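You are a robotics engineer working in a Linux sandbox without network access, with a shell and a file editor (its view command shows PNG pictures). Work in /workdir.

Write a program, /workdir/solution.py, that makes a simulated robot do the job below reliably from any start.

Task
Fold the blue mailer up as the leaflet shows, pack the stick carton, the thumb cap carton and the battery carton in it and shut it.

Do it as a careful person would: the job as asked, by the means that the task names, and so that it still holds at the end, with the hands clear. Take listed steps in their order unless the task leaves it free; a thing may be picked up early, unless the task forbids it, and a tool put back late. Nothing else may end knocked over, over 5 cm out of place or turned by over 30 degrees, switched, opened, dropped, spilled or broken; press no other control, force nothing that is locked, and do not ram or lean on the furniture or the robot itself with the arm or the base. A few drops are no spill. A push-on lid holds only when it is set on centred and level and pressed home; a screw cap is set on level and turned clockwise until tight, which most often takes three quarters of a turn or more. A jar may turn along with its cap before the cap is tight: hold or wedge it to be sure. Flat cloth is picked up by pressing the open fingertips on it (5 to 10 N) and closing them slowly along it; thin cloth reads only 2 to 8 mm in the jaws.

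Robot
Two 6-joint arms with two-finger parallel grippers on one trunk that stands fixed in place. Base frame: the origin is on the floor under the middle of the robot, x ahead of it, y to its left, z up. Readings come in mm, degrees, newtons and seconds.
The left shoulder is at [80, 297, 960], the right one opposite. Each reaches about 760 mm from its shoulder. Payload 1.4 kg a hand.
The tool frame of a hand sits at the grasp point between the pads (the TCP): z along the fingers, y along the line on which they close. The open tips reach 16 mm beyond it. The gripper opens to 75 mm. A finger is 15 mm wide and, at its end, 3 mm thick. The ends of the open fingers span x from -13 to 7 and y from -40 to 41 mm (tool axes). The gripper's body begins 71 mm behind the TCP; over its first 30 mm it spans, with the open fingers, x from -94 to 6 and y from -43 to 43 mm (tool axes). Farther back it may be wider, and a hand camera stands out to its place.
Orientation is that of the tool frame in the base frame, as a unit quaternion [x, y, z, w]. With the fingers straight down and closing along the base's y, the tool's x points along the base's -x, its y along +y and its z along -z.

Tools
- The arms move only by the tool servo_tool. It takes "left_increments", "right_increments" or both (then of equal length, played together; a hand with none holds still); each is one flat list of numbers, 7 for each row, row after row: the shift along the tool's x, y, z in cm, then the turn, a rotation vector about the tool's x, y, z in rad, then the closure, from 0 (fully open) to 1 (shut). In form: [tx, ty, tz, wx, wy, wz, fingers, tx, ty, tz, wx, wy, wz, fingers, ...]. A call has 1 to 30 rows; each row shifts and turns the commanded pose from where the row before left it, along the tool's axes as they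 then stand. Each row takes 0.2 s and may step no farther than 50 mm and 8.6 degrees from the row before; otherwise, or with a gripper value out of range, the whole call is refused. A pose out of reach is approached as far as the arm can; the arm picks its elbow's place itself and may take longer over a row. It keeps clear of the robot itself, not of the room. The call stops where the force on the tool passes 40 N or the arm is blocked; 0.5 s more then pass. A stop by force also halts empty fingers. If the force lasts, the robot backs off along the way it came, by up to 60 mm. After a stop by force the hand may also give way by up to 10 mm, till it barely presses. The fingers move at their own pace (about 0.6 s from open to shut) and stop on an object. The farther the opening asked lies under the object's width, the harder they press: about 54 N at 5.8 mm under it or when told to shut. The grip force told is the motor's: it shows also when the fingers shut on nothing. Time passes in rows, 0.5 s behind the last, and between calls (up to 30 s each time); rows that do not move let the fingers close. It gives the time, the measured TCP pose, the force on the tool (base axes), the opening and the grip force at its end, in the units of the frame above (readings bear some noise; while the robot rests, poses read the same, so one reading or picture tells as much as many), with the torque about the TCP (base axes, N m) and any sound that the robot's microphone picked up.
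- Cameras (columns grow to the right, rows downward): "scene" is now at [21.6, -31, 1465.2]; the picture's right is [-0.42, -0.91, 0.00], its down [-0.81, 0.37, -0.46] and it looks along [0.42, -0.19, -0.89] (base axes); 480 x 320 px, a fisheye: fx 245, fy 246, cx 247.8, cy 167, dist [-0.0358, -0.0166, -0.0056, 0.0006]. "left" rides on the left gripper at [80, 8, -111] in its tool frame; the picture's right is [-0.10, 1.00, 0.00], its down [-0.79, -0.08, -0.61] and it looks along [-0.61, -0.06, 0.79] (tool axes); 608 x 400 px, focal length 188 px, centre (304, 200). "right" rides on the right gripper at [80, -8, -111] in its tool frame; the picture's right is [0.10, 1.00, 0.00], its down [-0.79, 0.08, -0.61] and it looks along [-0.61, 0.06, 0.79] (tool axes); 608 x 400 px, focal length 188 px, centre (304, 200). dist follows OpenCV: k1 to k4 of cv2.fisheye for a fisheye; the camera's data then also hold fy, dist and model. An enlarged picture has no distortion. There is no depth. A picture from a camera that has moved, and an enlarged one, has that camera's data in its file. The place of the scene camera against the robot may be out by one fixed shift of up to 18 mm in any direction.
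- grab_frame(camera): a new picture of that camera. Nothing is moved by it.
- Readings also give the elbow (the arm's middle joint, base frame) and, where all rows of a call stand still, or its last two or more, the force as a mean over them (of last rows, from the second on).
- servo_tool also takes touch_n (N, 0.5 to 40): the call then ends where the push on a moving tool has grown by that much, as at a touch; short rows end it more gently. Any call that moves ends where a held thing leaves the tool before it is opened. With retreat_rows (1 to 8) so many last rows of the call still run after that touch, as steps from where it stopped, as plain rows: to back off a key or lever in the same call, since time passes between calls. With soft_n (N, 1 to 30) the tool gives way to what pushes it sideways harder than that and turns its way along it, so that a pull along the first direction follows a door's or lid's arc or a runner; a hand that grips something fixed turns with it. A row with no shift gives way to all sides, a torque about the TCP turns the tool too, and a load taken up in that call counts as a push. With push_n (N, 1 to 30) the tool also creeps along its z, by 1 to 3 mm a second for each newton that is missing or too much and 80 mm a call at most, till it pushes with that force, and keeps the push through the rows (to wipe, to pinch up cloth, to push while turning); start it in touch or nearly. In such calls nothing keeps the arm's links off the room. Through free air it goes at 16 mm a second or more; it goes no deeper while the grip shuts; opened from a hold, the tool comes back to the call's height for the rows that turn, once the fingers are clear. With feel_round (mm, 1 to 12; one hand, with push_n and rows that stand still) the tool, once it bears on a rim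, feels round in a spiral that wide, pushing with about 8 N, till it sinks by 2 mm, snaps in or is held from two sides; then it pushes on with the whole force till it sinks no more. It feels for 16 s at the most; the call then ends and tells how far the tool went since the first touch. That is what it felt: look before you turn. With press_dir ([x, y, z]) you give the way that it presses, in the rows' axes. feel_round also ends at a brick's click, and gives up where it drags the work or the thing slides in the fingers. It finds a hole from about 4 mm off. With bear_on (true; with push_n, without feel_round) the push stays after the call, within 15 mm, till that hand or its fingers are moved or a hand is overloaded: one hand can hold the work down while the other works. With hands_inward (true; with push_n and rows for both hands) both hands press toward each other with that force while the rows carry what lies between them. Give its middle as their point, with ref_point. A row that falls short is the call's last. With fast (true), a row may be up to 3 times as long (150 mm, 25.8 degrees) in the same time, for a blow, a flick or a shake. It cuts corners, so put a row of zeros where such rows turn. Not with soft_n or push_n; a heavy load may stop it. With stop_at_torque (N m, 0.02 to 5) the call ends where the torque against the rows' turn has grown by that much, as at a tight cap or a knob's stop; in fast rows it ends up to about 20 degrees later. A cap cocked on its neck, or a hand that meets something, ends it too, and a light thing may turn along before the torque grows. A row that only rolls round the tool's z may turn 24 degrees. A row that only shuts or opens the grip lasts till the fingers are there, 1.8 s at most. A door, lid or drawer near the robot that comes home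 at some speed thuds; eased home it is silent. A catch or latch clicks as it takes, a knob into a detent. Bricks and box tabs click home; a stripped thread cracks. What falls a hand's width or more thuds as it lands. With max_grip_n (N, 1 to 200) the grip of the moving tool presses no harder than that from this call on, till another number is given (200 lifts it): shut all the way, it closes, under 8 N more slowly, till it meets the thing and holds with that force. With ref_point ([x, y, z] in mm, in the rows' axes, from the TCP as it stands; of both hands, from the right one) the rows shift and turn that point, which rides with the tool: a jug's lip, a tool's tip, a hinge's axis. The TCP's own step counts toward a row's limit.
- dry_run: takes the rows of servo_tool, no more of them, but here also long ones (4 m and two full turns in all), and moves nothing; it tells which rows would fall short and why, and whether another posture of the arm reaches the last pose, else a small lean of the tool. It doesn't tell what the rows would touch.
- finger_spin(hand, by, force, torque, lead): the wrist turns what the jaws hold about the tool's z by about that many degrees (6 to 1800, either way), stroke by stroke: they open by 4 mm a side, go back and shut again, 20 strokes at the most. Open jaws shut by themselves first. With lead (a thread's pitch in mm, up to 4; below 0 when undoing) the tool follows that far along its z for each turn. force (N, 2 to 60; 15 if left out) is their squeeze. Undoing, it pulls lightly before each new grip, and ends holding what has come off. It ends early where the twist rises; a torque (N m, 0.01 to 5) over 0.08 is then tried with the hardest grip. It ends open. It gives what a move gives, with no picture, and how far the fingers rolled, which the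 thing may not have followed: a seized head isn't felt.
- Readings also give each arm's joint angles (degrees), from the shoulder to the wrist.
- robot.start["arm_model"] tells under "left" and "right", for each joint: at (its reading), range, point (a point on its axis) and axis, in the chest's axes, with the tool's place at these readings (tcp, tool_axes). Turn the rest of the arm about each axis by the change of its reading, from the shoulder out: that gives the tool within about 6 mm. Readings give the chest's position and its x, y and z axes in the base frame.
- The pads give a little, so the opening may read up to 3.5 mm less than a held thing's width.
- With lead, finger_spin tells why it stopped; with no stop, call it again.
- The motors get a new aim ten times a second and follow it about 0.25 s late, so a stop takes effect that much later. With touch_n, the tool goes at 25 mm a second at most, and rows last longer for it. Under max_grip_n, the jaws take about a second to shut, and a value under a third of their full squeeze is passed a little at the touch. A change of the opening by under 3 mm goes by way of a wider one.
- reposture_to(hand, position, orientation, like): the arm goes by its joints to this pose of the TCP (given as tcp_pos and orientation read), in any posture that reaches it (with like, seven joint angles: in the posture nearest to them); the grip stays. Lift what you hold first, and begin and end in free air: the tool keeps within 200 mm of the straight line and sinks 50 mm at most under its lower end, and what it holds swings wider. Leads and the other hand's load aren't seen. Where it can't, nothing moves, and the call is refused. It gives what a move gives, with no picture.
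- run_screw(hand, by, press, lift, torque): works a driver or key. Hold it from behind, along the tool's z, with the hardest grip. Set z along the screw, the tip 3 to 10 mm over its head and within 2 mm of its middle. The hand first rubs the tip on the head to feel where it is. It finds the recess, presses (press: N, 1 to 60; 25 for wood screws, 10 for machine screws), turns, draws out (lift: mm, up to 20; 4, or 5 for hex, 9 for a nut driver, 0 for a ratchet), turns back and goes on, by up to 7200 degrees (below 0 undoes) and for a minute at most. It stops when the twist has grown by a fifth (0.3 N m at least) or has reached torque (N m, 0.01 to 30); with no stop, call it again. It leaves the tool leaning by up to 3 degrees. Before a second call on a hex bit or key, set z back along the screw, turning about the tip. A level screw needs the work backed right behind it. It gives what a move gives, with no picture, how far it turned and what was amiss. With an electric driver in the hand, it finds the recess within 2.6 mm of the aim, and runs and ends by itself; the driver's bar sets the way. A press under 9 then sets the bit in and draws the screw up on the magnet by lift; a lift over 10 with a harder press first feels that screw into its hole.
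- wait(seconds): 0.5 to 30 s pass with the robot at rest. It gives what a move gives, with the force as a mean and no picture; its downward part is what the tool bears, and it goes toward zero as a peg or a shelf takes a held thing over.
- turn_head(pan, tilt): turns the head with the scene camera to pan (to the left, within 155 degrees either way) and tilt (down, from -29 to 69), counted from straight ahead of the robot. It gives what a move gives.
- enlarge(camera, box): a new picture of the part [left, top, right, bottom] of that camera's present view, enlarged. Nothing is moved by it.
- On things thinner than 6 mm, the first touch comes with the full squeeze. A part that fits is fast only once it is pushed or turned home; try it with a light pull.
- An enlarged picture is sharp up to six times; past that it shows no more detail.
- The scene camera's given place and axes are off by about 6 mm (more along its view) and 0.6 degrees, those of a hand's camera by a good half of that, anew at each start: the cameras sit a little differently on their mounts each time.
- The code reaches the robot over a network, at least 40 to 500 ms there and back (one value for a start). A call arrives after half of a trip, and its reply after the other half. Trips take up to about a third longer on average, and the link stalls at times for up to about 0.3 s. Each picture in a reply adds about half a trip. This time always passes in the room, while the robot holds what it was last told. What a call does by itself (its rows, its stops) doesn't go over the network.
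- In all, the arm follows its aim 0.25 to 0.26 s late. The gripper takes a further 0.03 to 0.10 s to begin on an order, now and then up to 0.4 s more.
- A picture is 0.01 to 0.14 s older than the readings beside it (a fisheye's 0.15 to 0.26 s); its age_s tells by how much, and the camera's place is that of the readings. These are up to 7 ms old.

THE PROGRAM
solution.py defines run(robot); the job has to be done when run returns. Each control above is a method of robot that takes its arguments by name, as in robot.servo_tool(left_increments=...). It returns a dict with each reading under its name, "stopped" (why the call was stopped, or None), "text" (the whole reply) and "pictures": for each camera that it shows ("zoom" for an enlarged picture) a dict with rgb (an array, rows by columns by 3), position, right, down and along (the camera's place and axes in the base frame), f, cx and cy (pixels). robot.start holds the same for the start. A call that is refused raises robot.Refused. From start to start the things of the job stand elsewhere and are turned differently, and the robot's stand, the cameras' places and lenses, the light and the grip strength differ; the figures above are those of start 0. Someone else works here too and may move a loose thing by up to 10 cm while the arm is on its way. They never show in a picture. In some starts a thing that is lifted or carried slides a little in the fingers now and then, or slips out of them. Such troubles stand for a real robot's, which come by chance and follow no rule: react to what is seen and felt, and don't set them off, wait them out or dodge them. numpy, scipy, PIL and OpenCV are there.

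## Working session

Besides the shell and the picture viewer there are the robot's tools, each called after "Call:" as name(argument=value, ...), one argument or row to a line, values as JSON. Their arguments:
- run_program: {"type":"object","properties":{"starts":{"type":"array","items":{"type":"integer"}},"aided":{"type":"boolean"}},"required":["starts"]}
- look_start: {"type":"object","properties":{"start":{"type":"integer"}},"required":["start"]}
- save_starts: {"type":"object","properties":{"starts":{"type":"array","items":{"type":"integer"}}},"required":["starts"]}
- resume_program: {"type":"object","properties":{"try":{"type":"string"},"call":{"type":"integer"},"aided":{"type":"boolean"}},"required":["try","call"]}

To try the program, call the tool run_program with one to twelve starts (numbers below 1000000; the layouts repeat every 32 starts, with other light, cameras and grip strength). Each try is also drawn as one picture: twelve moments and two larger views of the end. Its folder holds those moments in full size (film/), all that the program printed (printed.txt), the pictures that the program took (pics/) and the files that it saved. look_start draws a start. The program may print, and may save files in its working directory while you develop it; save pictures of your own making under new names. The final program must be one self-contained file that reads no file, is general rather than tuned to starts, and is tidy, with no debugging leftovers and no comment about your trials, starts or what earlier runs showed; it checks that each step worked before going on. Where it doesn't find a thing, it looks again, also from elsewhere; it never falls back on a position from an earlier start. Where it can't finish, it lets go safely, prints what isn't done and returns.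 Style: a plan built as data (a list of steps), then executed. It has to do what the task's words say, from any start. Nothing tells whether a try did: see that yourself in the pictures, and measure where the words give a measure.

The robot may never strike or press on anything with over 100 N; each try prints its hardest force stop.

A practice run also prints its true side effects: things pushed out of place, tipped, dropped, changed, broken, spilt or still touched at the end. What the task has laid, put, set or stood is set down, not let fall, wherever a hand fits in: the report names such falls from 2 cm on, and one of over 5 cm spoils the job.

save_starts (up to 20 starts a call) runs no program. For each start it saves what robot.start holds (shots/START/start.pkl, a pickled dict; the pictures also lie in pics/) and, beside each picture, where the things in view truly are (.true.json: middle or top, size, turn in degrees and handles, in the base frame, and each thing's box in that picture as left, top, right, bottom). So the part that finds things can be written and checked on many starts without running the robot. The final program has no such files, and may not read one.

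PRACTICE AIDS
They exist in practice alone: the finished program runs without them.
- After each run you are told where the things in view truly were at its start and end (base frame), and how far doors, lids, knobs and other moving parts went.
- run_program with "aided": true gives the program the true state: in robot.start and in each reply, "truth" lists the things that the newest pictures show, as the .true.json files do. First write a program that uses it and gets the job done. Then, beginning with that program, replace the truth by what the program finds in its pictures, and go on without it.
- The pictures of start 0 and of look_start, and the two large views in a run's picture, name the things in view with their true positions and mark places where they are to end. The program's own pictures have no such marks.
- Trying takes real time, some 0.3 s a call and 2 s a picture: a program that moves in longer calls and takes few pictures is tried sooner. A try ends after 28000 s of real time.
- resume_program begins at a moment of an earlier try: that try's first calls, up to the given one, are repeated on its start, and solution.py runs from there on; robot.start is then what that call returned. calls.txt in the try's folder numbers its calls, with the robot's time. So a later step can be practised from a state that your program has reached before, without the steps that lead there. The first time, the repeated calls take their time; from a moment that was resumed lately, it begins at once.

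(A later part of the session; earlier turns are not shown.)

```bash
cd /workdir && cat src/p6_fold.py src/p7_plan.py
```

```text
# ------------------------------------------------------- folding the mailer

ON_BACK = Hold((58, 106, 3), turned(ALONG, y=33), 20, 14, touch=HEEL)
BEHIND_CREASE = Hold((58, 116, 3), turned(ALONG, y=30, x=1.5), 22, OPENING, touch=(7, 37.5, 16),
                     way=((0, 0, 90), (0, 0, 12)))
ON_SIDE = Hold((158, 0, 3), turned(ALONG, y=38), 22, 70, touch=(6, 0, 15))
ON_RIM = Hold((83, -22, 74), turned(ACROSS, x=22, y=24), 20, 0, touch=HEEL, way=((28, 0, 70), (10, 0, 25), (3, 0, 8)))
FRONT_TOP = Hold((40, -53, 71.5), turned(ALONG, y=28), 3, 40, BOARD, touch=(0, 1.5, -6), way=((0, 0, 90), (0, 0, 40)))
FRONT_END = Hold((66, -51.5, 50), turned(ALONG, y=40), 12, 40, BOARD, way=((90, -15, 110), (0, 0, 70), (0, 0, 35)))
FRONT_CORNER = Hold((66, -51.5, 54), turned(ALONG, y=53), 18, 36, BOARD, way=((100, 0, 60), (25, 0, 42), (0, 0, 30)))
BACK_EAR = Hold((85, 26.5, 39.5), turned(ACROSS, x=42), 15, 36, BOARD, way=((0, -60, 67),))
SIDE_WALL = Hold((84.8, -3, 38), turned(ACROSS, x=30), 14, 40, 9.5, way=((80, -40, 110), (0, -20, 70), (0, 0, 40)))


def springs(angle):
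    """The part (in radians) of a first bend by this angle that a crease springs back by."""
    return np.radians(min(angle, 0.44 * angle + 5.5))


def lid_frame(lid):
    return hinge((0, 51.5, 1.5), X, 90) @ hinge((0, 122.3, 1.5), X, lid)


def tuck_frame(lid, tuck):
    return lid_frame(lid) @ hinge((0, 221.9, 1.5), X, tuck)


def carry_mailer(job, hand, station, doubts=()):
    """Move the mailer over the table by the panel that the hand pinches."""
    for _ in range(3):
        if job.is_at(station, 10, 3):
            break
        way = [hand.holding(), hand.holding(0, 8 * Z)]
        hand.anchor, job.box = station @ job.box.inverse() @ hand.anchor, station
        hand.go(way + [hand.holding(0, 8 * Z).slowly(12), hand.holding(3).slowly()])
        job.look(doubts)
    hand.bear_down()


def lift_front(job):
    """One fingertip on the front crease, the other pad at the wall's edge: tip the hand to raise the wall."""
    hand = job.left

    def span(angle, opening, force=0, width=OPENING, up=0):
        return hand.aim((30, -54, BOARD + up), turned(ALONG, y=30, x=-angle), opening, -force * Z,
                        (7, -width / 2, 16))

    start = -2.7
    hand.go(hand.reach([span(start, OPENING, up=70), span(start, OPENING, up=12)]), grip=FULL_GRIP)
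    hand.land(span(start, OPENING, 6))
    for width in (70, 64):
        hand.go([span(start, 0, 7, width)] * 7, grip=7)
        width = max(hand.arm.opening, width - 8)
        hand.go([span(angle, 0, 11, width) for angle in (start, *range(0, 51, 5))])
        hand.go([span(angle, OPENING, 6) for angle in (50, 50, *range(50, -1, -5), 0)])
        start = 0
    hand.go([span(0, OPENING), span(0, OPENING, up=70)], grip=FULL_GRIP)
    hand.park()
    job.angles["front"] = 30
    job.look({"front": (0, 70)})


def catch_front(job):
    """Push the raised front wall upright with one pad, and pinch it."""
    hand, first = job.left, job.angles["front"] - 7

    def behind(angle, opening=56, force=0, shift=STILL):
        edge = vec(40, -53 - 70 * cos(angle), 1.5 + 70 * sin(angle))
        return hand.aim(edge + shift, FRONT_TOP.R, opening, force * Y, (0, max(opening, 3) / 2, -6))

    job.right.take(ON_BACK)
    hand.begin(FRONT_TOP)
    hand.go(hand.reach([behind(first, shift=(0, -10, 60)), behind(first, shift=-10 * Y)])
            + [behind(first).slowly(), behind(first + 1, force=2)]
            + [behind(angle, force=4) for angle in np.arange(first + 4, 90, 4)]
            + [behind(90, opening, 3) for opening in (56, 40, 30, 20, 10, 0, 0, 0)], grip=FULL_GRIP)
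    hand.bear_down()
    job.angles["front"] = 88
    job.right.release()
    job.look()


def fold_back(job):
    """Hold the back wall down and turn the base over it by the front wall; set the base down again."""
    hand, holder = job.left, job.right

    def tilted(tilt, pitch, force):
        top = vec(40, 51.5 - 103 * cos(tilt), 1.5 + 103 * sin(tilt)) + turn(X * pitch) @ vec(0, -1.5, 70)
        return hand.aim(top, turned(FRONT_TOP.R, x=pitch), 0, force, FRONT_TOP.touch)

    def bending(tilt, onto_crease=0):
        bend = springs(tilt) + np.radians(np.interp(tilt, (0, 50, 90, 150), (-42, 8, 25, 45)))
        push = 0.5 + 2.72 * bend + np.interp(tilt, (130, 155), (0, 4))
        return tilted(tilt, np.interp(tilt, (80, 135), (0, -3)),
                      turn(-X * tilt) @ vec(0, onto_crease, push))

    carry_mailer(job, hand, tilt_station(job))
    holder.take(BEHIND_CREASE)
    hand.go([bending(tilt) for tilt in range(5, 121, 5)] + [bending(120, 8)] * 2)
    way = [holder.holding(0, shift) for shift in (STILL, STILL, 8 * Z, (50, 45, 28), (180, 55, 128), (290, -60, 178))]
    holder.hold = holder.anchor = None
    holder.go(way)
    hand.go([bending(tilt, 7) for tilt in range(125, 146, 5)])
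    job.body.wait(30)
    hand.go([tilted(tilt, np.interp(tilt, (0, 20, 60, 100, 140), (10, 28, 42, 40, 0)),
                    -Z * np.interp(tilt, (40, 70, 100, 140), (4, 3, 2, 6))) for tilt in range(140, -1, -5)]
            + [hand.holding(6)])
    job.angles["back"] = 65
    job.look({"back": (0, 95)})


def overfold_front(job):
    """Bend the front wall far inward, so that it stays upright; pinch it again by its end."""
    hand = job.left

    def pushing(angle, force=0, opening=30, gap=0):
        up, out = vec(0, -cos(angle), sin(angle)), vec(0, -sin(angle), -cos(angle))
        drag = np.interp(angle, (90, 110, 140), (1, 2, 0)) * (force > 3)
        return hand.aim(vec(30, -51.5, 1.5) + 53 * up + (1.5 + gap) * out, FRONT_TOP.R, opening,
                        -force * out - drag * up, (5, opening / 2, 16))

    def effort(angle):
        return 5.3 * min(springs(angle), np.radians(angle - 48)) + np.interp(angle, (125, 155), (0, 9))

    carry_mailer(job, hand, front_station(job), {"back": (40, 95)})
    job.right.take(ON_SIDE)
    hand.begin(FRONT_END)
    hand.go([pushing(90, 2, 0)] * 2 + [pushing(90, 3, opening) for opening in (15, 30, 30)]
            + [pushing(angle, effort(angle)) for angle in range(95, 156, 5)])
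    job.body.wait(15)
    hand.go([pushing(angle, (angle - 90) / 10) for angle in range(150, 89, -10)] + [pushing(90, gap=13)]
            + [hand.holding(opening=30).slowly(12)] + [hand.holding(opening=width) for width in (20, 10, 0, 0, 0)])
    hand.bear_down()
    job.right.release()
    job.angles.update({"right front ear": -20, "left front ear": -20})
    carry_mailer(job, hand, work_station(job), {"back": (40, 95), "right front ear": (-40, 10),
                                                "left front ear": (-40, 10)})


def fold_ear(job, hand, wall):
    """Push an ear far inward with the shut fingers while the other hand holds the front wall."""
    end, name = (1 if wall == "back" else -1), f"{hand.name} {wall} ear"

    def pushing(angle, force=0, gap=0, shift=STILL):
        along, out = vec(cos(angle), -end * sin(angle), 0), vec(sin(angle), end * cos(angle), 0)
        if wall == "back":
            R = turned(ACROSS, y=52, z=np.interp(angle, (-30, 60, 150), (0, -8, -35)))
            gap += np.interp(angle, (0, 90, 150), (8, 3, 7))
        else:
            R = turned(ALONG, y=45, z=np.interp(angle, (0, 90, 150), (-32, -15, 8)))
            gap += np.interp(angle, (0, 90, 150), (6, 6, 8))
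        slope = turn(X * end * (job.angles[wall] - 90))
        return hand.aim(vec(85, 51.5 * end, 1.5) + slope @ (20 * Z + 35 * along + gap * out) + shift, R, 0,
                        -force * slope @ out)

    hand.other.take(FRONT_END)
    if hand.hold:
        hand.release()
        job.look({"back": (40, 95)})
    first, last = -5, 153 if wall == "back" else 145
    hand.go(hand.reach([pushing(first, gap=14, shift=(50, 0, 35)), pushing(first, gap=14), pushing(first)])
            + [pushing(angle, 0.5 + 2.9 * springs(angle - first)) for angle in range(first + 5, last + 1, 5)])
    job.body.wait(4)
    hand.go([pushing(angle, (angle - 90) / 20) for angle in range(last - 5, 89, -10)]
            + [pushing(85, gap=15), pushing(85, gap=15, shift=(50, 0, 70))])
    job.angles[name] = 85
    job.look({name: (-30, 120), "back": (40, 95)})


def raise_back(job):
    """Pinch the left back ear and pull the back wall upright by it."""
    hand, first = job.left, job.angles["back"]

    def by_ear(wall, opening=0, force=0, back=0):
        slope = hinge((0, 51.5, 1.5), X, wall - 90)
        R = slope.R @ BACK_EAR.R
        return hand.aim(slope(BACK_EAR.point) - back * R[:, 2], R, opening, -force * Z)

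    job.right.take(FRONT_END)
    hand.begin(BACK_EAR)
    hand.go(hand.reach([by_ear(first, 36, back=70), by_ear(first, 36, back=40)]) + [by_ear(first, 36).slowly(10)]
            + [by_ear(first, opening) for opening in (25, 12, 0, 0, 0)], grip=FULL_GRIP)
    hand.go([by_ear(wall, force=(wall - first) / 4) for wall in np.linspace(first, 90, 6)])
    hand.bear_down()
    job.right.release()
    job.angles.update({"back": 88, "left back ear": 90})
    job.look({"back": (50, 100), "front": (60, 100)})


def side_axes(pitch):
    return turned(ACROSS, x=25 + np.interp(pitch, (0, 50), (5, 0)), y=pitch)


def astride(hand, pitch, width, height, force=(-3, 0, -2), opening=None):
    """The fingers astride the side wall, this far apart, the outer pad on its outside."""
    return hand.aim((89.7, 0, height), side_axes(pitch), width if opening is None else opening, force,
                    (0, -width / 2, 16))


def roll_side(job, hand, hold):
    """Get under the side flap, raise the outer wall and roll the inner wall down over the ears."""
    holder = hand.other

    def under(point, pitch=55, opening=0, force=STILL):
        return hand.aim(vec(point) - 3 * Y, side_axes(pitch), opening, force, (0, opening / 2, 16))

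    def curling(wall, inner, radius, pitch, opening=0):
        def way(angle):
            return vec(cos(angle), 0, sin(angle))
        point = vec(88.2, 0, 1.5) + 71.1 * way(wall) + 6.8 * way(wall + inner / 2) + radius * way(wall + inner)
        return under(point + 5 * way(wall + inner - 90), pitch, opening, 1.5 * way(wall + inner + 90))

    holder.take(hold)
    if hand.hold:
        hand.release()
        job.look()
    job.body.move({holder.name: [holder.holding(), holder.holding(0, 28 * Z, roll=3).slowly(8)],
                   hand.name: hand.reach([under((275, -10, 70))])})
    hand.go([under((265, -10, 16)), under((260, -10, 10)).slowly(), under((205, -5, 12)).slowly(8)])
    holder.go([holder.holding(0, 5 * Z).slowly(8), holder.holding().slowly(), holder.holding(14)])
    job.angles.update({f"{hand.name} wall": 5, f"{hand.name} top": 2, f"{hand.name} inner": 2})
    job.look({f"{hand.name} wall": (0, 20)})
    hand.go([curling(*pose) for pose in ((8, 35, 45, 55), (20, 42, 45, 55), (38, 50, 42, 52), (55, 55, 40, 50),
                                         (60, 56, 40, 50, 30), (65, 58, 40, 50, 60), (78, 60, 38, 50, 60))]
            + [astride(hand, *pose) for pose in ((50, 60, 52), (40, 58, 42), (25, 49, 38), (10, 38, 28), (3, 34, 22),
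                                                 (0, 34, 12, (-1, 0, -3)))], step=12)
    lock_side(job, hand)


def lock_side(job, hand):
    """Squeeze the double wall, draw the inner wall down and press on the top till the tab clicks into its slot."""
    def on_top(height, force=0, y=-10):
        return hand.aim((84, y, height), turned(ALONG, y=10, x=18), 0, -force * Z)

    hand.go([astride(hand, 0, width, 20, -X) for width in (26, 18)] + [astride(hand, 0, 12, 20, STILL, 0)] * 5
            + [astride(hand, 0, 10, 20, STILL, 13)] * 3, grip=26)
    hand.go([astride(hand, 0, 10, 24, STILL, opening) for opening in (13, 0, 0, 0, 0, 0)]
            + [astride(hand, 0, 10, height, -force * Z, 0)
               for height, force in ((22, 5), (18, 10), (14, 14), (11, 16), (10, 16), (10, 16))], grip=6)
    hand.go([astride(hand, 0, 10, 13, STILL, opening) for opening in (0, 25, 25, 25, 25)]
            + [astride(hand, 0, 10, 100, STILL, 25).shifted(job.box.R @ Y * -25)], grip=FULL_GRIP)
    hand.go([on_top(100, y=-25), on_top(86), on_top(75, 2).slowly()] + [on_top(75, 27)] * 3
            + [on_top(75), on_top(110)])
    job.angles.update({f"{hand.name} {panel}": 90 for panel in ("wall", "top", "inner", "front ear", "back ear")})


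def stand_free(job):
    job.right.release()
    job.together(Hand.parking)
    job.look({"lid": (-30, 40)})


def fold_tuck(job):
    """Pinch the tuck flap and bend it far over, the lid leaning back."""
    hand, first = job.right, job.angles["lid"]

    def by_tuck(lid, tuck, opening=0, back=0, force=0):
        frame, slant = tuck_frame(lid, tuck), np.interp(tuck, (0, 100), (60, 80))
        R = tool_axes((-cos(slant), -sin(slant), 0), X)
        return hand.aim(frame(vec(38, 254.9, 1.5) - back * R[:, 2]), frame.R @ R, opening,
                        force * vec(0, cos(lid), sin(lid)))

    def bending(tuck):
        lid = np.interp(tuck, (0, 40, 130), (first, -8, -42))
        return by_tuck(lid, tuck, force=2.4 * springs(tuck) + 2.8 * springs(-lid))

    job.left.take(FRONT_CORNER)
    job.look()
    hand.go(hand.reach([by_tuck(first, 0, 40, 55).shifted(job.box.R @ X * 20), by_tuck(first, 0, 40, 45)])
            + [by_tuck(first, 0, 40).slowly(10)] + [by_tuck(first, 0, opening) for opening in (25, 12, 0, 0, 0)],
            grip=FULL_GRIP)
    if not hand.pinches():
        raise Failed("the fingers have not got the tuck flap")
    hand.go([bending(tuck) for tuck in range(5, 131, 5)])
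    job.body.wait(15)
    hand.go([by_tuck(*angles) for angles in np.linspace((-42, 130), (14, 66), 12)]
            + [by_tuck(4, 66, opening) for opening in (0, 30, 30, 30)] + [by_tuck(4, 66, 30, 50)])
    job.angles["tuck"] = 68
    job.look({"tuck": (0, 100), "lid": (-30, 40)})


def fold_wing(job, hand):
    """Push a wing of the lid round with one pad and squeeze it against the lid."""
    def pushing(angle, force=0, gap=0, shift=STILL):
        along, out = vec(cos(angle), -sin(angle), 0), vec(sin(angle), cos(angle), 0)
        gap += np.interp(angle, (0, 30, 90, 120), (9, 4, 1.5, 1.5))
        point = vec(76.7, 51.5, 103) + np.interp(angle, (90, 150), (38, 34)) * along + gap * out + shift
        opening = min(np.interp(angle, (20, 80), (10, 56)), np.interp(angle, (90, 115), (90, 53.5)) - point[1])
        R = turned(ALONG, y=64, z=np.interp(angle, (0, 110), (-8, -3)))
        return hand.aim(point, R, opening if angle > 80 else np.interp(angle, (20, 80), (10, 56)), -force * out,
                        (0, opening / 2 if angle > 80 else np.interp(angle, (20, 80), (10, 56)) / 2, 16))

    def effort(angle):
        return 0.5 + 3.75 * springs(angle) * np.interp(angle, (100, 135), (1, 0.4))

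    hand.other.take(FRONT_CORNER)
    if hand.hold:
        hand.release()
        job.look()
    hand.go(hand.reach([pushing(0, gap=18, shift=(50, 0, 70)), pushing(0, gap=18, shift=40 * X), pushing(0, gap=18)])
            + [pushing(angle, effort(angle) * (angle > 0)) for angle in range(0, 91, 5)], grip=FULL_GRIP)
    hand.go([pushing(angle, effort(angle)) for angle in range(95, 161, 5)], step=12)
    job.body.wait(6)
    hand.go([pushing(angle) for angle in range(150, 89, -10)] + [pushing(88, gap=25), pushing(88, gap=70)])
    name = f"{hand.name} wing"
    job.angles[name] = 92
    job.look({name: (0, 120), "lid": (-30, 40)})


def shut_lid(job):
    """Span lid and tuck flap, bring them over with the flap squeezed in, and press the lid down."""
    hand, lid, tuck = job.right, job.angles["lid"], job.angles["tuck"]

    def spanning(lid, tuck, opening=None, force=0, pull=0, up=0, pitch=None):
        front, rear = tuck_frame(lid, tuck)((20, 261.9, 0)), lid_frame(lid)((20, 190.3, 0))
        on_lid = pitch is not None
        pitch = pitch if on_lid else heading((rear - front)[1:])
        opening = opening or np.linalg.norm(rear - front)
        R = turned(ALONG, y=np.interp(pitch, (-50, -20, 10), (65, 54, 36)), x=pitch,
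                   z=np.interp(pitch, (-50, -10), (-15, 0)))
        away = turn(X * pitch) @ Z
        return hand.aim((rear if on_lid else (front + rear) / 2) + up * away, R, opening,
                        -force * away - pull * vec(0, cos(lid), sin(lid)), (7, -opening / 2 * on_lid, 16))

    job.left.take(ON_RIM)
    if hand.hold:
        hand.release()
    job.look({"lid": (-30, 40), "tuck": (40, 100)})
    lid, tuck = job.angles["lid"], job.angles["tuck"]
    hand.go(hand.reach([spanning(lid, tuck, OPENING, up=up).shifted(job.box.R @ X * aside)
                        for up, aside in ((10, 100), (14, 50), (8, 0))])
            + [spanning(lid, tuck, OPENING).slowly(8), spanning(lid, tuck)], grip=FULL_GRIP)
    hand.go([spanning(*angles, force=1.5, pull=1) for angles in np.linspace((lid, tuck + 4), (40, 100), 10)]
            + [spanning(42, angle, force=1.5, pull=1) for angle in (104, 108, 112, 116, 120, 120, 120)]
            + [spanning(angle, 120, force=1.5, pull=1.5) for angle in range(45, 61, 3)], step=12)
    hand.go([spanning(62, 105, opening, 3, pitch=pitch) for opening, pitch in ((55, 18), (65, 8), (OPENING, 0))]
            + [spanning(angle, 100, OPENING, 5, pitch=0).slowly(6) for angle in range(66, 91, 4)]
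            + [spanning(90, 90, OPENING, 14, pitch=0)] * 3)
    job.body.wait(10)
    job.lid_gap = hand.miss()[2]
    hand.go([spanning(90, 90, OPENING, up=up, pitch=0) for up in (0, 100)])
    job.angles.update({"lid": 90, "tuck": 90, "right wing": 90, "left wing": 90})
    job.left.release()
    job.together(Hand.parking)


# ---------------------------------------------------------------- the plan

ATTEMPTS = 3


class Step:
    """One step of the plan: what to do and, unless the action checks itself, how to tell that it worked."""

    def __init__(self, name, action, check=lambda: True):
        self.name, self.action, self.check = name, action, check


def make_plan(job):
    right, left = job.right, job.left

    def step(name, action, *arguments, check=lambda: True):
        return Step(name, lambda: action(job, *arguments), check)

    def folded(panel, least):
        return lambda: job.angles[panel] >= least

    return [
        step("find the blank", survey),
        step("calibrate the hands", calibrate_hands, OUTLOOKS[:4], check=lambda: calibrated(job)),
        step("clear the cartons away", clear_cartons),
        step("lay the blank square", slide_blank, check=lambda: job.is_at(flat_station(job), 20, 6)),
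        step("calibrate the hands at the work", calibrate_hands, OUTLOOKS, check=lambda: calibrated(job)),
        step("lift the front wall", lift_front, check=folded("front", 20)),
        step("raise the front wall", catch_front),
        step("fold the back wall up", fold_back, check=folded("back", 52)),
        step("fold the front wall up", overfold_front),
        *(step(f"fold the {hand.name} {wall} ear in", fold_ear, hand, wall,
               check=folded(f"{hand.name} {wall} ear", 55)) for hand in (right, left) for wall in ("back", "front")),
        step("set the back wall upright", raise_back, check=folded("back", 78)),
        step("roll the right wall over", roll_side, right, BACK_EAR, check=lambda: job.body.clicks >= 1),
        step("roll the left wall over", roll_side, left, SIDE_WALL, check=lambda: job.body.clicks >= 2),
        step("let the box stand", stand_free),
        *(step(f"pack the {number} carton", pack, bed) for number, bed in zip(("first", "second", "third"), BEDS)),
        step("fold the tuck flap", fold_tuck, check=folded("tuck", 48)),
        *(step(f"fold the {hand.name} wing", fold_wing, hand, check=folded(f"{hand.name} wing", 70))
          for hand in (right, left)),
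        step("shut the lid", shut_lid),
    ]


def perform(job, step):
    """Try a step till its check passes; the reason if it never does."""
    for _ in range(ATTEMPTS):
        try:
            step.action()
            if step.check():
                return None
            reason = "its check failed"
        except Failed as failure:
            reason = str(failure)
            recover(job)
    return reason


def recover(job):
    for hand in job.hands:
        if not hand.hold:
            try:
                hand.back_off()
                hand.park()
            except Failed:
                pass


def run(robot):
    job = Job(robot)
    plan = make_plan(job)
    for number, step in enumerate(plan):
        reason = perform(job, step)
        if reason:
            for hand in job.hands:
                hand.release()
            recover(job)
            print(f"Could not {step.name}: {reason}.")
            print("Not done:", ", ".join(later.name for later in plan[number:]))
            return
    print("The mailer is folded, packed and shut.")
```

```bash
cd /workdir && cat src/p2_vision.py src/p3_calib.py
```

```text
# ------------------------------------------------------ the mailer's shape

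BOARD = 3.0
MIRROR = np.diag([-1.0, 1, 1])
SIDES = {"right": 1, "left": -1}


def hinge(point, axis, angle):
    return Frame(point, turn(axis * angle)) @ Frame(-vec(point))


class Panel:
    """One piece of the blank between creases. The mailer's axes: x to the right, y toward the lid, z up."""

    def __init__(self, parent, outline):
        """The outline runs from one end of the crease round to the other, with the card on its left."""
        self.parent, self.outline = parent, np.array(outline, np.float32)
        self.pivot = vec(outline[0], BOARD / 2)
        self.axis = unit(vec(outline[-1], BOARD / 2) - self.pivot) * -1
        self.low = self.outline.min(0) - 2
        self.mask = np.zeros(np.int32(self.outline.max(0) - self.low + 4)[::-1], np.uint8)
        cv2.fillPoly(self.mask, [np.int32(np.round(self.outline - self.low))], 1)

    def covers(self, points):
        cells = np.clip(np.round(points[..., :2] - self.low), 0, np.array(self.mask.shape[::-1]) - 1).astype(int)
        return self.mask[cells[..., 1], cells[..., 0]] > 0

    def find_cut_edges(self, others):
        """Points along the edges that join no other panel, each with its outward direction and its length."""
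        found = []
        for a, b in zip(self.outline, np.roll(self.outline, -1, 0)):
            length = np.linalg.norm(b - a)
            count, out = int(np.ceil(length / 4)), vec((b - a)[1], (a - b)[0], 0) / length
            for point in (vec(a + (b - a) * (i + 0.5) / count, BOARD / 2) for i in range(count)):
                if not any(other.covers(point + 0.9 * out) for other in others):
                    found.append(vec(point, out * length / count))
        self.edge, self.out = np.split(np.reshape(found, (-1, 6)), 2, axis=1)


def mailer_panels():
    def mirrored(half):
        return [(-x, y) for x, y in half[::-1]]

    ear = [(85, 54.5), (128, 54.5), (132, 58), (132, 104), (107, 118.5), (85, 120)]
    front = [(0.1, -111.5), (7.4, -114.6), (10.5, -122.3), (85, -122.3), (85, -51.5)]
    tuck = [(72, 221.9)] + [(50 + 22 * cos(a), 263.7 + 22 * sin(a)) for a in np.linspace(0, 90, 5)]
    shapes = {"base": (None, [(88.2, -51.5), (88.2, 51.5), (-88.2, 51.5), (-88.2, -51.5)]),
              "front": ("base", mirrored(front) + front),
              "back": ("base", [(85, 51.5), (85, 122.3), (-85, 122.3), (-85, 51.5)]),
              "lid": ("back", [(76.7, 122.3), (76.7, 221.9), (-76.7, 221.9), (-76.7, 122.3)]),
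              "tuck": ("lid", tuck + mirrored(tuck))}
    sided = {"front ear": ("front", [(x, -y) for x, y in ear[::-1]]), "back ear": ("back", ear),
             "wall": ("base", [(88.2, -53), (159.3, -53), (159.3, 53), (88.2, 53)]),
             "top": ("wall", [(159.3, -48.5), (166.1, -48.3), (166.1, 48.3), (159.3, 48.5)]),
             "inner": ("top", [(166.1, -48.3), (235, -45.5), (235, 45.5), (166.1, 48.3)]),
             "wing": ("lid", [(76.7, 124.5), (88, 125.5), (100, 130), (112, 137.5), (125, 149.5), (138.5, 166),
                              (138.5, 192.5), (76.7, 214)])}
    for hand, side in SIDES.items():
        for name, (parent, outline) in sided.items():
            shapes[f"{hand} {name}"] = (f"{hand} {parent}" if parent in sided else parent,
                                        outline if side > 0 else mirrored(outline))
    panels = {name: Panel(*shape) for name, shape in shapes.items()}
    for panel in panels.values():
        panel.find_cut_edges([other for other in panels.values() if other is not panel])
    return panels


PANELS = mailer_panels()


def panel_frames(box, angles):
    """Where each panel lies, as a placement of the flat blank."""
    frames = {}
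    for name, panel in PANELS.items():
        frames[name] = frames[panel.parent] @ hinge(panel.pivot, panel.axis, angles[name]) if panel.parent else box
    return frames


# ------------------------------------------------------------------ vision

CARD_COLOUR = vec(60, 87, 118)


class View:
    """A picture with its camera, its colours balanced so that the mailer's card has its usual blue."""

    def __init__(self, data, error, gain):
        self.f, self.scale = data["f"], vec(data["f"], data.get("fy", data["f"]))
        self.centre = vec(data["cx"], data["cy"])
        self.dist = data["dist"] if data.get("model") == "fisheye" else None
        axes = Rotation.from_matrix(np.column_stack([data["right"], data["down"], data["along"]])).as_matrix()
        self.frame = error @ Frame(data["position"], axes)
        self.rgb = cv2.GaussianBlur(data["rgb"].astype(np.float32), (0, 0), 0.7)
        self.balance(gain)

    def balance(self, gain):
        self.rgb *= gain
        self.blue = self.contrast(2, 0)

    def contrast(self, first, second):
        a, b = self.rgb[..., first], self.rgb[..., second]
        return (a - b) / (a + b + 25)

    def project(self, points):
        c = (np.asarray(points, float) - self.frame.p) @ self.frame.R
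        if self.dist is None:
            gain = 1 / np.maximum(c[..., 2:], 1e-3)
        else:
            r = np.linalg.norm(c[..., :2], axis=-1, keepdims=True) + 1e-9
            angle = np.arctan2(r, c[..., 2:])
            gain = angle * np.polyval([*self.dist[::-1], 1], angle ** 2) / r
        return self.centre + self.scale * gain * c[..., :2]

    def sample(self, image, points):
        pixels = np.atleast_3d(self.project(points).T).T
        grid = (np.clip(pixels, -1e4, 1e4) - 0.5).astype(np.float32)
        return cv2.remap(image, grid[..., 0], grid[..., 1], cv2.INTER_LINEAR).reshape(points.shape[:-1] + image.shape[2:])

    def fill(self, canvas, points):
        cv2.fillPoly(canvas, [np.int32((np.clip(self.project(points), -1e4, 1e4) - 0.5) * 16)], 1, shift=4)

    def card_gain(self):
        """The colour gains that would give the blue card in this picture its usual colour."""
        card = self.rgb[self.blue > 0.15]
        return CARD_COLOUR / np.median(card, 0) if len(card) > 300 else np.ones(3)

    def robot(self):
        """The wide grey patches of the picture."""
        grey = np.uint8((self.blue > -0.2) & (self.blue < 0.11) & (self.contrast(1, 0) < 0.11))
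        return cv2.dilate(cv2.morphologyEx(grey, cv2.MORPH_OPEN, np.ones((7, 7))), np.ones((5, 5))) > 0

    def wood(self):
        return (self.blue < -0.2) & (self.contrast(0, 1) < 0.21) & (self.contrast(0, 1) > 0) & (self.rgb[..., 0] > 80)

    def carton(self, colour):
        if colour == "orange":
            return self.contrast(0, 1) > 0.23
        if colour == "green":
            return (self.contrast(1, 0) > 0.1) & (self.contrast(1, 2) > 0.06)
        return (np.abs(self.blue) < 0.15) & (self.rgb.min(2) > 120)

    def card(self):
        """From 1 on blue card to -1 off it, and 0 where the robot hides the view."""
        blue = np.minimum(self.blue - 0.13, 2 * self.contrast(2, 1) - 0.05)
        return np.clip(blue / 0.1, -1, 1) * ~self.robot()


def climb(score, start, steps, rounds=4):
    """The best values near start, found by steps along each in turn that are halved from round to round."""
    best, top, steps = vec(start), score(vec(start)), np.diag(vec(steps))
    for _ in range(rounds):
        for _ in range(8):
            before = top
            for step in steps:
                for trial in (best + step, best - step):
                    value = score(trial)
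                    if value > top:
                        best, top = trial, value
                        break
            if top == before:
                break
        steps = steps / 2
    return best, top


def draw_mailer(view, frames, shape):
    """The blue faces that the camera sees, as a mask; and the cut edges that it sees, with their areas in pixels."""
    canvas, points, areas, owners = np.zeros(shape, np.float32), [], [], []
    eyes = {name: frame.inverse()(view.frame.p) for name, frame in frames.items()}
    for name, panel in PANELS.items():
        height = np.full((len(panel.outline), 1), BOARD * (eyes[name][2] > 0))
        view.fill(canvas, frames[name](np.hstack([panel.outline, height])))
        sight = eyes[name] - panel.edge
        points.append(frames[name](panel.edge))
        areas.append(BOARD * view.f ** 2 * (sight * panel.out).sum(1) / np.linalg.norm(sight, axis=1) ** 3)
        owners += [name] * len(sight)
    points, areas, owners = np.vstack(points), np.concatenate(areas), np.array(owners)
    points, areas, owners = points[areas > 0], areas[areas > 0], owners[areas > 0]
    for name, panel in PANELS.items():
        local = frames[name].inverse()(points)
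        share = (BOARD / 2 - local[:, 2]) / (eyes[name][2] - local[:, 2] + 1e-9)
        crossing = local + share[:, None] * (eyes[name] - local)
        areas = areas * ~((share > 0.002) & (share < 1) & panel.covers(crossing) & (owners != name))
    return canvas, points, areas


def mailer_match(view, card, box, angles):
    """How many more blue pixels than others the mailer's faces cover, were it so placed and folded."""
    canvas, points, areas = draw_mailer(view, panel_frames(box, angles), card.shape)
    return float(np.vdot(canvas, card) - areas @ (view.sample(canvas, points) * view.sample(card, points)))


def fit_mailer(view, box, angles, doubts):
    """Fit the mailer's place and the angles named in doubts (each with its range) to a picture."""
    card, names = view.card().astype(np.float32), list(doubts)

    def state(values):
        return box @ level_frame(*values[:2], 0, values[2]), {**angles, **dict(zip(names, values[3:]))}

    def score(values):
        return mailer_match(view, card, *state(values)) - 0.5 * np.abs(values - expected).sum()

    expected = vec(0, 0, 0, [angles[name] for name in names])
    best = expected
    for steps in (vec(8, 8, 3, [8] * len(names)), vec(2, 2, 0.8, [3] * len(names))):
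        best, _ = climb(score, best, steps, 2)
        for i, name in enumerate(names):
            best = max([best] + [vec(best[:3 + i], angle, best[4 + i:]) for angle in np.arange(*doubts[name], 3)],
                       key=score)
    box, angles = state(climb(score, best, vec(1, 1, 0.4, [1.5] * len(names)), 2)[0])
    canvas = draw_mailer(view, panel_frames(box, angles), card.shape)[0]
    near = cv2.dilate(canvas, np.ones((41, 41)))
    wrong = cv2.morphologyEx(np.uint8(near * card * (1 - 2 * canvas) > 0.5), cv2.MORPH_OPEN, np.ones((6, 6)))
    return box, angles, wrong.sum() * (np.linalg.norm(box.p - view.frame.p) / view.f) ** 2


def find_edges(view, points, normals, reach):
    """For each model point: its pixel, the outward direction, how far off blue meets wood, and if it does."""
    pixels = view.project(points)
    along = view.project(points + 0.5 * np.cross(Z, normals)) - pixels
    out = along[:, ::-1] * (1, -1) / (np.linalg.norm(along, axis=1, keepdims=True) + 1e-9)
    out *= np.sign(((view.project(points + 0.5 * normals) - pixels) * out).sum(1, keepdims=True))
    steps = np.arange(-reach - 3, reach + 3.01, 0.5)
    grid = (np.clip(pixels[:, None] + out[:, None] * steps[:, None], -1e4, 1e4) - 0.5).astype(np.float32)
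    blue = cv2.remap(view.blue, grid[..., 0], grid[..., 1], cv2.INTER_LINEAR)
    drop = (blue[:, 4:-8] - blue[:, 8:-4]) * (blue[:, :-12] > 0.12) * (blue[:, 12:] < -0.05)
    drop *= 1 - 0.5 * (steps[6:-6] / reach) ** 2
    best = np.clip(drop.argmax(1), 1, drop.shape[1] - 2)
    before, peak, after = (drop[np.arange(len(best)), best + i] for i in (-1, 0, 1))
    fine = 0.25 * (before - after) / np.minimum(before - 2 * peak + after, -1e-3) * (before > 0) * (after > 0)
    ahead = (points - view.frame.p) @ view.frame.R[:, 2] > 20
    return pixels, out, steps[6:-6][best] + np.clip(fine, -0.5, 0.5), (peak > 0.1) & ahead


def fit_flat(view, blank, reaches=(45, 45, 30, 20, 12, 8, 5, 4, 3, 3)):
    """Lay the flat blank's outline on a picture: its frame, the fit's information and the edge points met."""
    points = np.vstack([panel.edge for panel in PANELS.values()])
    normals = np.vstack([panel.out for panel in PANELS.values()])
    normals /= np.linalg.norm(normals, axis=1, keepdims=True)
    free = ~np.any([panel.covers(points + 4 * normals) for panel in PANELS.values()], axis=0)
    points, normals = points[free] + Z * BOARD / 2, normals[free]
    for reach in reaches:
        placed = blank(points)
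        pixels, out, miss, found = find_edges(view, placed, normals @ blank.R.T, reach)
        if found.sum() < 20:
            return blank, np.zeros((6, 6)), 0
        moves = [axis for axis in np.eye(3)] + [np.cross(axis, placed - blank.p) / 100 for axis in np.eye(3)]
        J = np.column_stack([((view.project(placed + 0.1 * m) - pixels) * out).sum(1) * 10 for m in moves])
        change = np.zeros(6)
        for _ in range(6):
            weight = found / (1 + ((miss - J @ change) / max(0.5, reach / 6)) ** 2)
            information = (J.T * weight) @ J
            change = np.linalg.solve(information + np.eye(6) * 0.003 * reach, (J.T * weight) @ miss)
        blank = Frame(blank.p + change[:3], turn(np.degrees(change[3:] / 100)) @ blank.R)
    return blank, information, int((found & (np.abs(miss - J @ change) < 1)).sum())


class Table:
    """The table top as a map seen from above, in square cells."""

    CELL, CORNER, SHAPE = 4, vec(100, -500), (225, 300)

    def __init__(self, height):
        self.height = height
        cells = np.moveaxis(np.indices(self.SHAPE), 0, -1)
        self.points = np.dstack([self.CORNER + self.CELL * cells, np.full(self.SHAPE, height)])
        self.top, self.front, self.right = None, None, None

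    def seen(self, view, mask, above=0):
        return view.sample(mask.astype(np.float32), self.points + above * Z)

    def fill(self, canvas, points):
        cv2.fillPoly(canvas, [np.int32((points[:, :2] - self.CORNER)[:, ::-1] / self.CELL * 16)], 1, shift=4)

    def sample(self, canvas, points):
        cells = np.clip(np.round((points[:, :2] - self.CORNER) / self.CELL), 0, np.array(self.SHAPE) - 1).astype(int)
        return canvas[cells[:, 0], cells[:, 1]]

    def under_blank(self, blanks):
        canvas = np.zeros(self.SHAPE, np.uint8)
        for blank in blanks:
            for panel in PANELS.values():
                self.fill(canvas, blank(np.pad(panel.outline, ((0, 0), (0, 1)))))
        return canvas

    def find_blank(self, view):
        """Roughly where the flat blank lies, or None."""
        weights, pad = self.seen(view, view.card()), 80
        middle = self.points[pad, pad]
        padded, found = np.pad(weights, pad), []
        for yaw in range(-180, 180, 4):
            shape = self.under_blank([level_frame(*middle, yaw)])[:2 * pad + 1, :2 * pad + 1].astype(np.float32)
            _, best, _, (column, row) = cv2.minMaxLoc(cv2.matchTemplate(padded, shape, cv2.TM_CCORR))
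            found.append((best / shape.sum(), yaw, row, column))
        share, yaw, row, column = max(found)
        return level_frame(*self.points[row, column], yaw) if share > 0.5 else None

    def measure(self, view):
        """Find the free table top and its front and right edges."""
        wood = cv2.morphologyEx(np.uint8(self.seen(view, view.wood()) > 0.5), cv2.MORPH_OPEN, np.ones((3, 3)))
        _, labels, stats, _ = cv2.connectedComponentsWithStats(wood)
        rows, columns = np.nonzero(wood * (stats[labels, cv2.CC_STAT_AREA] > 600))
        if len(rows) < 2000:
            raise Failed("the table is not in sight")
        self.front = self.points[np.argmax(np.bincount(rows) > 20), 0, 0]
        self.right = self.points[0, np.argmax(np.bincount(columns) > 20), 1]
        self.top = np.zeros(self.SHAPE, np.uint8)
        for column in set(columns):
            self.top[rows.min():rows[columns == column].max() + 1, column] = 1

    def find_carton(self, view, carton):
        """Roughly where a carton lies: a spot of its colour with table or mailer round it; or None."""
        def mean(image, width):
            return cv2.blur(image, (width // self.CELL,) * 2)

        colour = self.seen(view, view.carton(carton.colour), carton.size[2])
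        ground = self.seen(view, view.wood() | (view.blue > 0.15))
        score = (mean(colour, 36) - 2 * mean(colour, 108)) * (mean(ground, 108) > 0.25) * self.top
        _, best, _, (column, row) = cv2.minMaxLoc(score)
        return self.points[row, column] if best > 0.15 else None


class Carton:
    """One of the cartons to be packed; its frame has x along its length and lies under its middle."""

    def __init__(self, name, colour, size):
        self.name, self.colour, self.size, self.frame = name, colour, vec(size), None

    def corners(self, frame):
        return frame(self.size * [(x, y, z) for x in (-0.5, 0.5) for y in (-0.5, 0.5) for z in (0, 1)])

    def outline(self, grown):
        return (self.size / 2 + vec(grown, 0)) * [(-1, -1, 0), (1, -1, 0), (1, 1, 0), (-1, 1, 0)]

    def footprint(self, grown):
        return (self.size / 2 + vec(grown, 0)) * [(x, y, 0) for x in (-1, -0.5, 0, 0.5, 1) for y in (-1, 0, 1)]

    def fit(self, view, near):
        """Find the carton in a picture, about a point under it; its frame, or None if it is not there."""
        own = cv2.morphologyEx(np.uint8(view.carton(self.colour)), cv2.MORPH_CLOSE, np.ones((7, 7))) > 0
        weights = np.where(own, 1, -1.0 * (view.wood() | (view.blue > 0.15))).astype(np.float32)

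        def mask(values):
            canvas = np.zeros(own.shape, np.float32)
            pixels = (view.project(self.corners(level_frame(*values[:2], near[2], values[2]))) - 0.5) * 16
            return cv2.fillConvexPoly(canvas, cv2.convexHull(np.int32(np.clip(pixels, -1e5, 1e5))), 1, shift=4)

        best, top = max((climb(lambda values: np.vdot(mask(values), weights), (*near[:2], yaw), (10, 10, 12), 5)
                         for yaw in (0, 45, 90, 135)), key=lambda found: found[1])
        return level_frame(*best[:2], near[2], best[2]) if top > 0.45 * mask(best).sum() > 0 else None


# ------------------------------------------------------------- calibration

ERROR_SPREAD = np.repeat([15, 1.2, 2.5, 2.5, 3.5, 0.35], 3)
OUTLOOKS = ((0, 0, 10), (-80, 90, 35), (80, -90, 35), (0, 0, 45), (-80, -90, 20), (0, 180, 15), (80, 90, 20))


def calibrate(arm):
    """Fit the arm's errors to where its camera saw the blank from several poses."""
    def misses(errors):
        terms = [errors / ERROR_SPREAD]
        for blank, reading, seen, root in arm.sightings:
            expected = arm.true_tool(reading, errors) @ arm.mount_error(errors) @ seen
            terms.append(root @ vec(expected.p - blank.p, np.radians(turn_of(expected.R @ blank.R.T)) * 100))
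        return np.concatenate(terms)
    arm.errors = least_squares(misses, arm.errors, x_scale=ERROR_SPREAD, loss="soft_l1", f_scale=2).x
    arm.aim = Aim(arm.true_tool(chain(arm.hand, arm.joints)[0], arm.errors), arm.aim.opening)


def sight_blank(body, arm, blank):
    """Note where the hand's camera sees the blank, and how surely, and calibrate the arm anew."""
    seen, information, count = fit_flat(body.balanced_picture(arm.hand), blank)
    if count < 85:
        return
    lever = np.eye(6)
    lever[:3, 3:] = np.cross(np.eye(3), blank.p - arm.tool.p).T / 100
    spread = np.linalg.inv(information / 2.5 + 1e-6 * np.eye(6)) + lever @ np.diag([0.25] * 3 + [0.06] * 3) @ lever.T
    arm.sightings.append((blank, arm.reading, arm.reading.inverse() @ arm.camera_error().inverse() @ seen,
                          np.linalg.cholesky(np.linalg.inv(spread)).T))
    calibrate(arm)


def outlook(arm, blank, roll, azimuth, tilt):
    """A pose over the blank with this roll and lean, as near its middle as the arm reaches; or None."""
    side = HANDS[arm.hand]
    for back in np.arange(0, 0.6, 0.06):
        place = blank((0, 20, 90))
        place[:2] += back * (shoulder(arm.hand) - place)[:2]
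        out = heading(place - shoulder(arm.hand))
        aim = Aim(Frame(place, tool_axes(lean(out + side * azimuth, tilt), turn(Z * (out + side * roll)) @ -X)))
        if arm.margin([aim]) > 6:
            return aim
    return None
```

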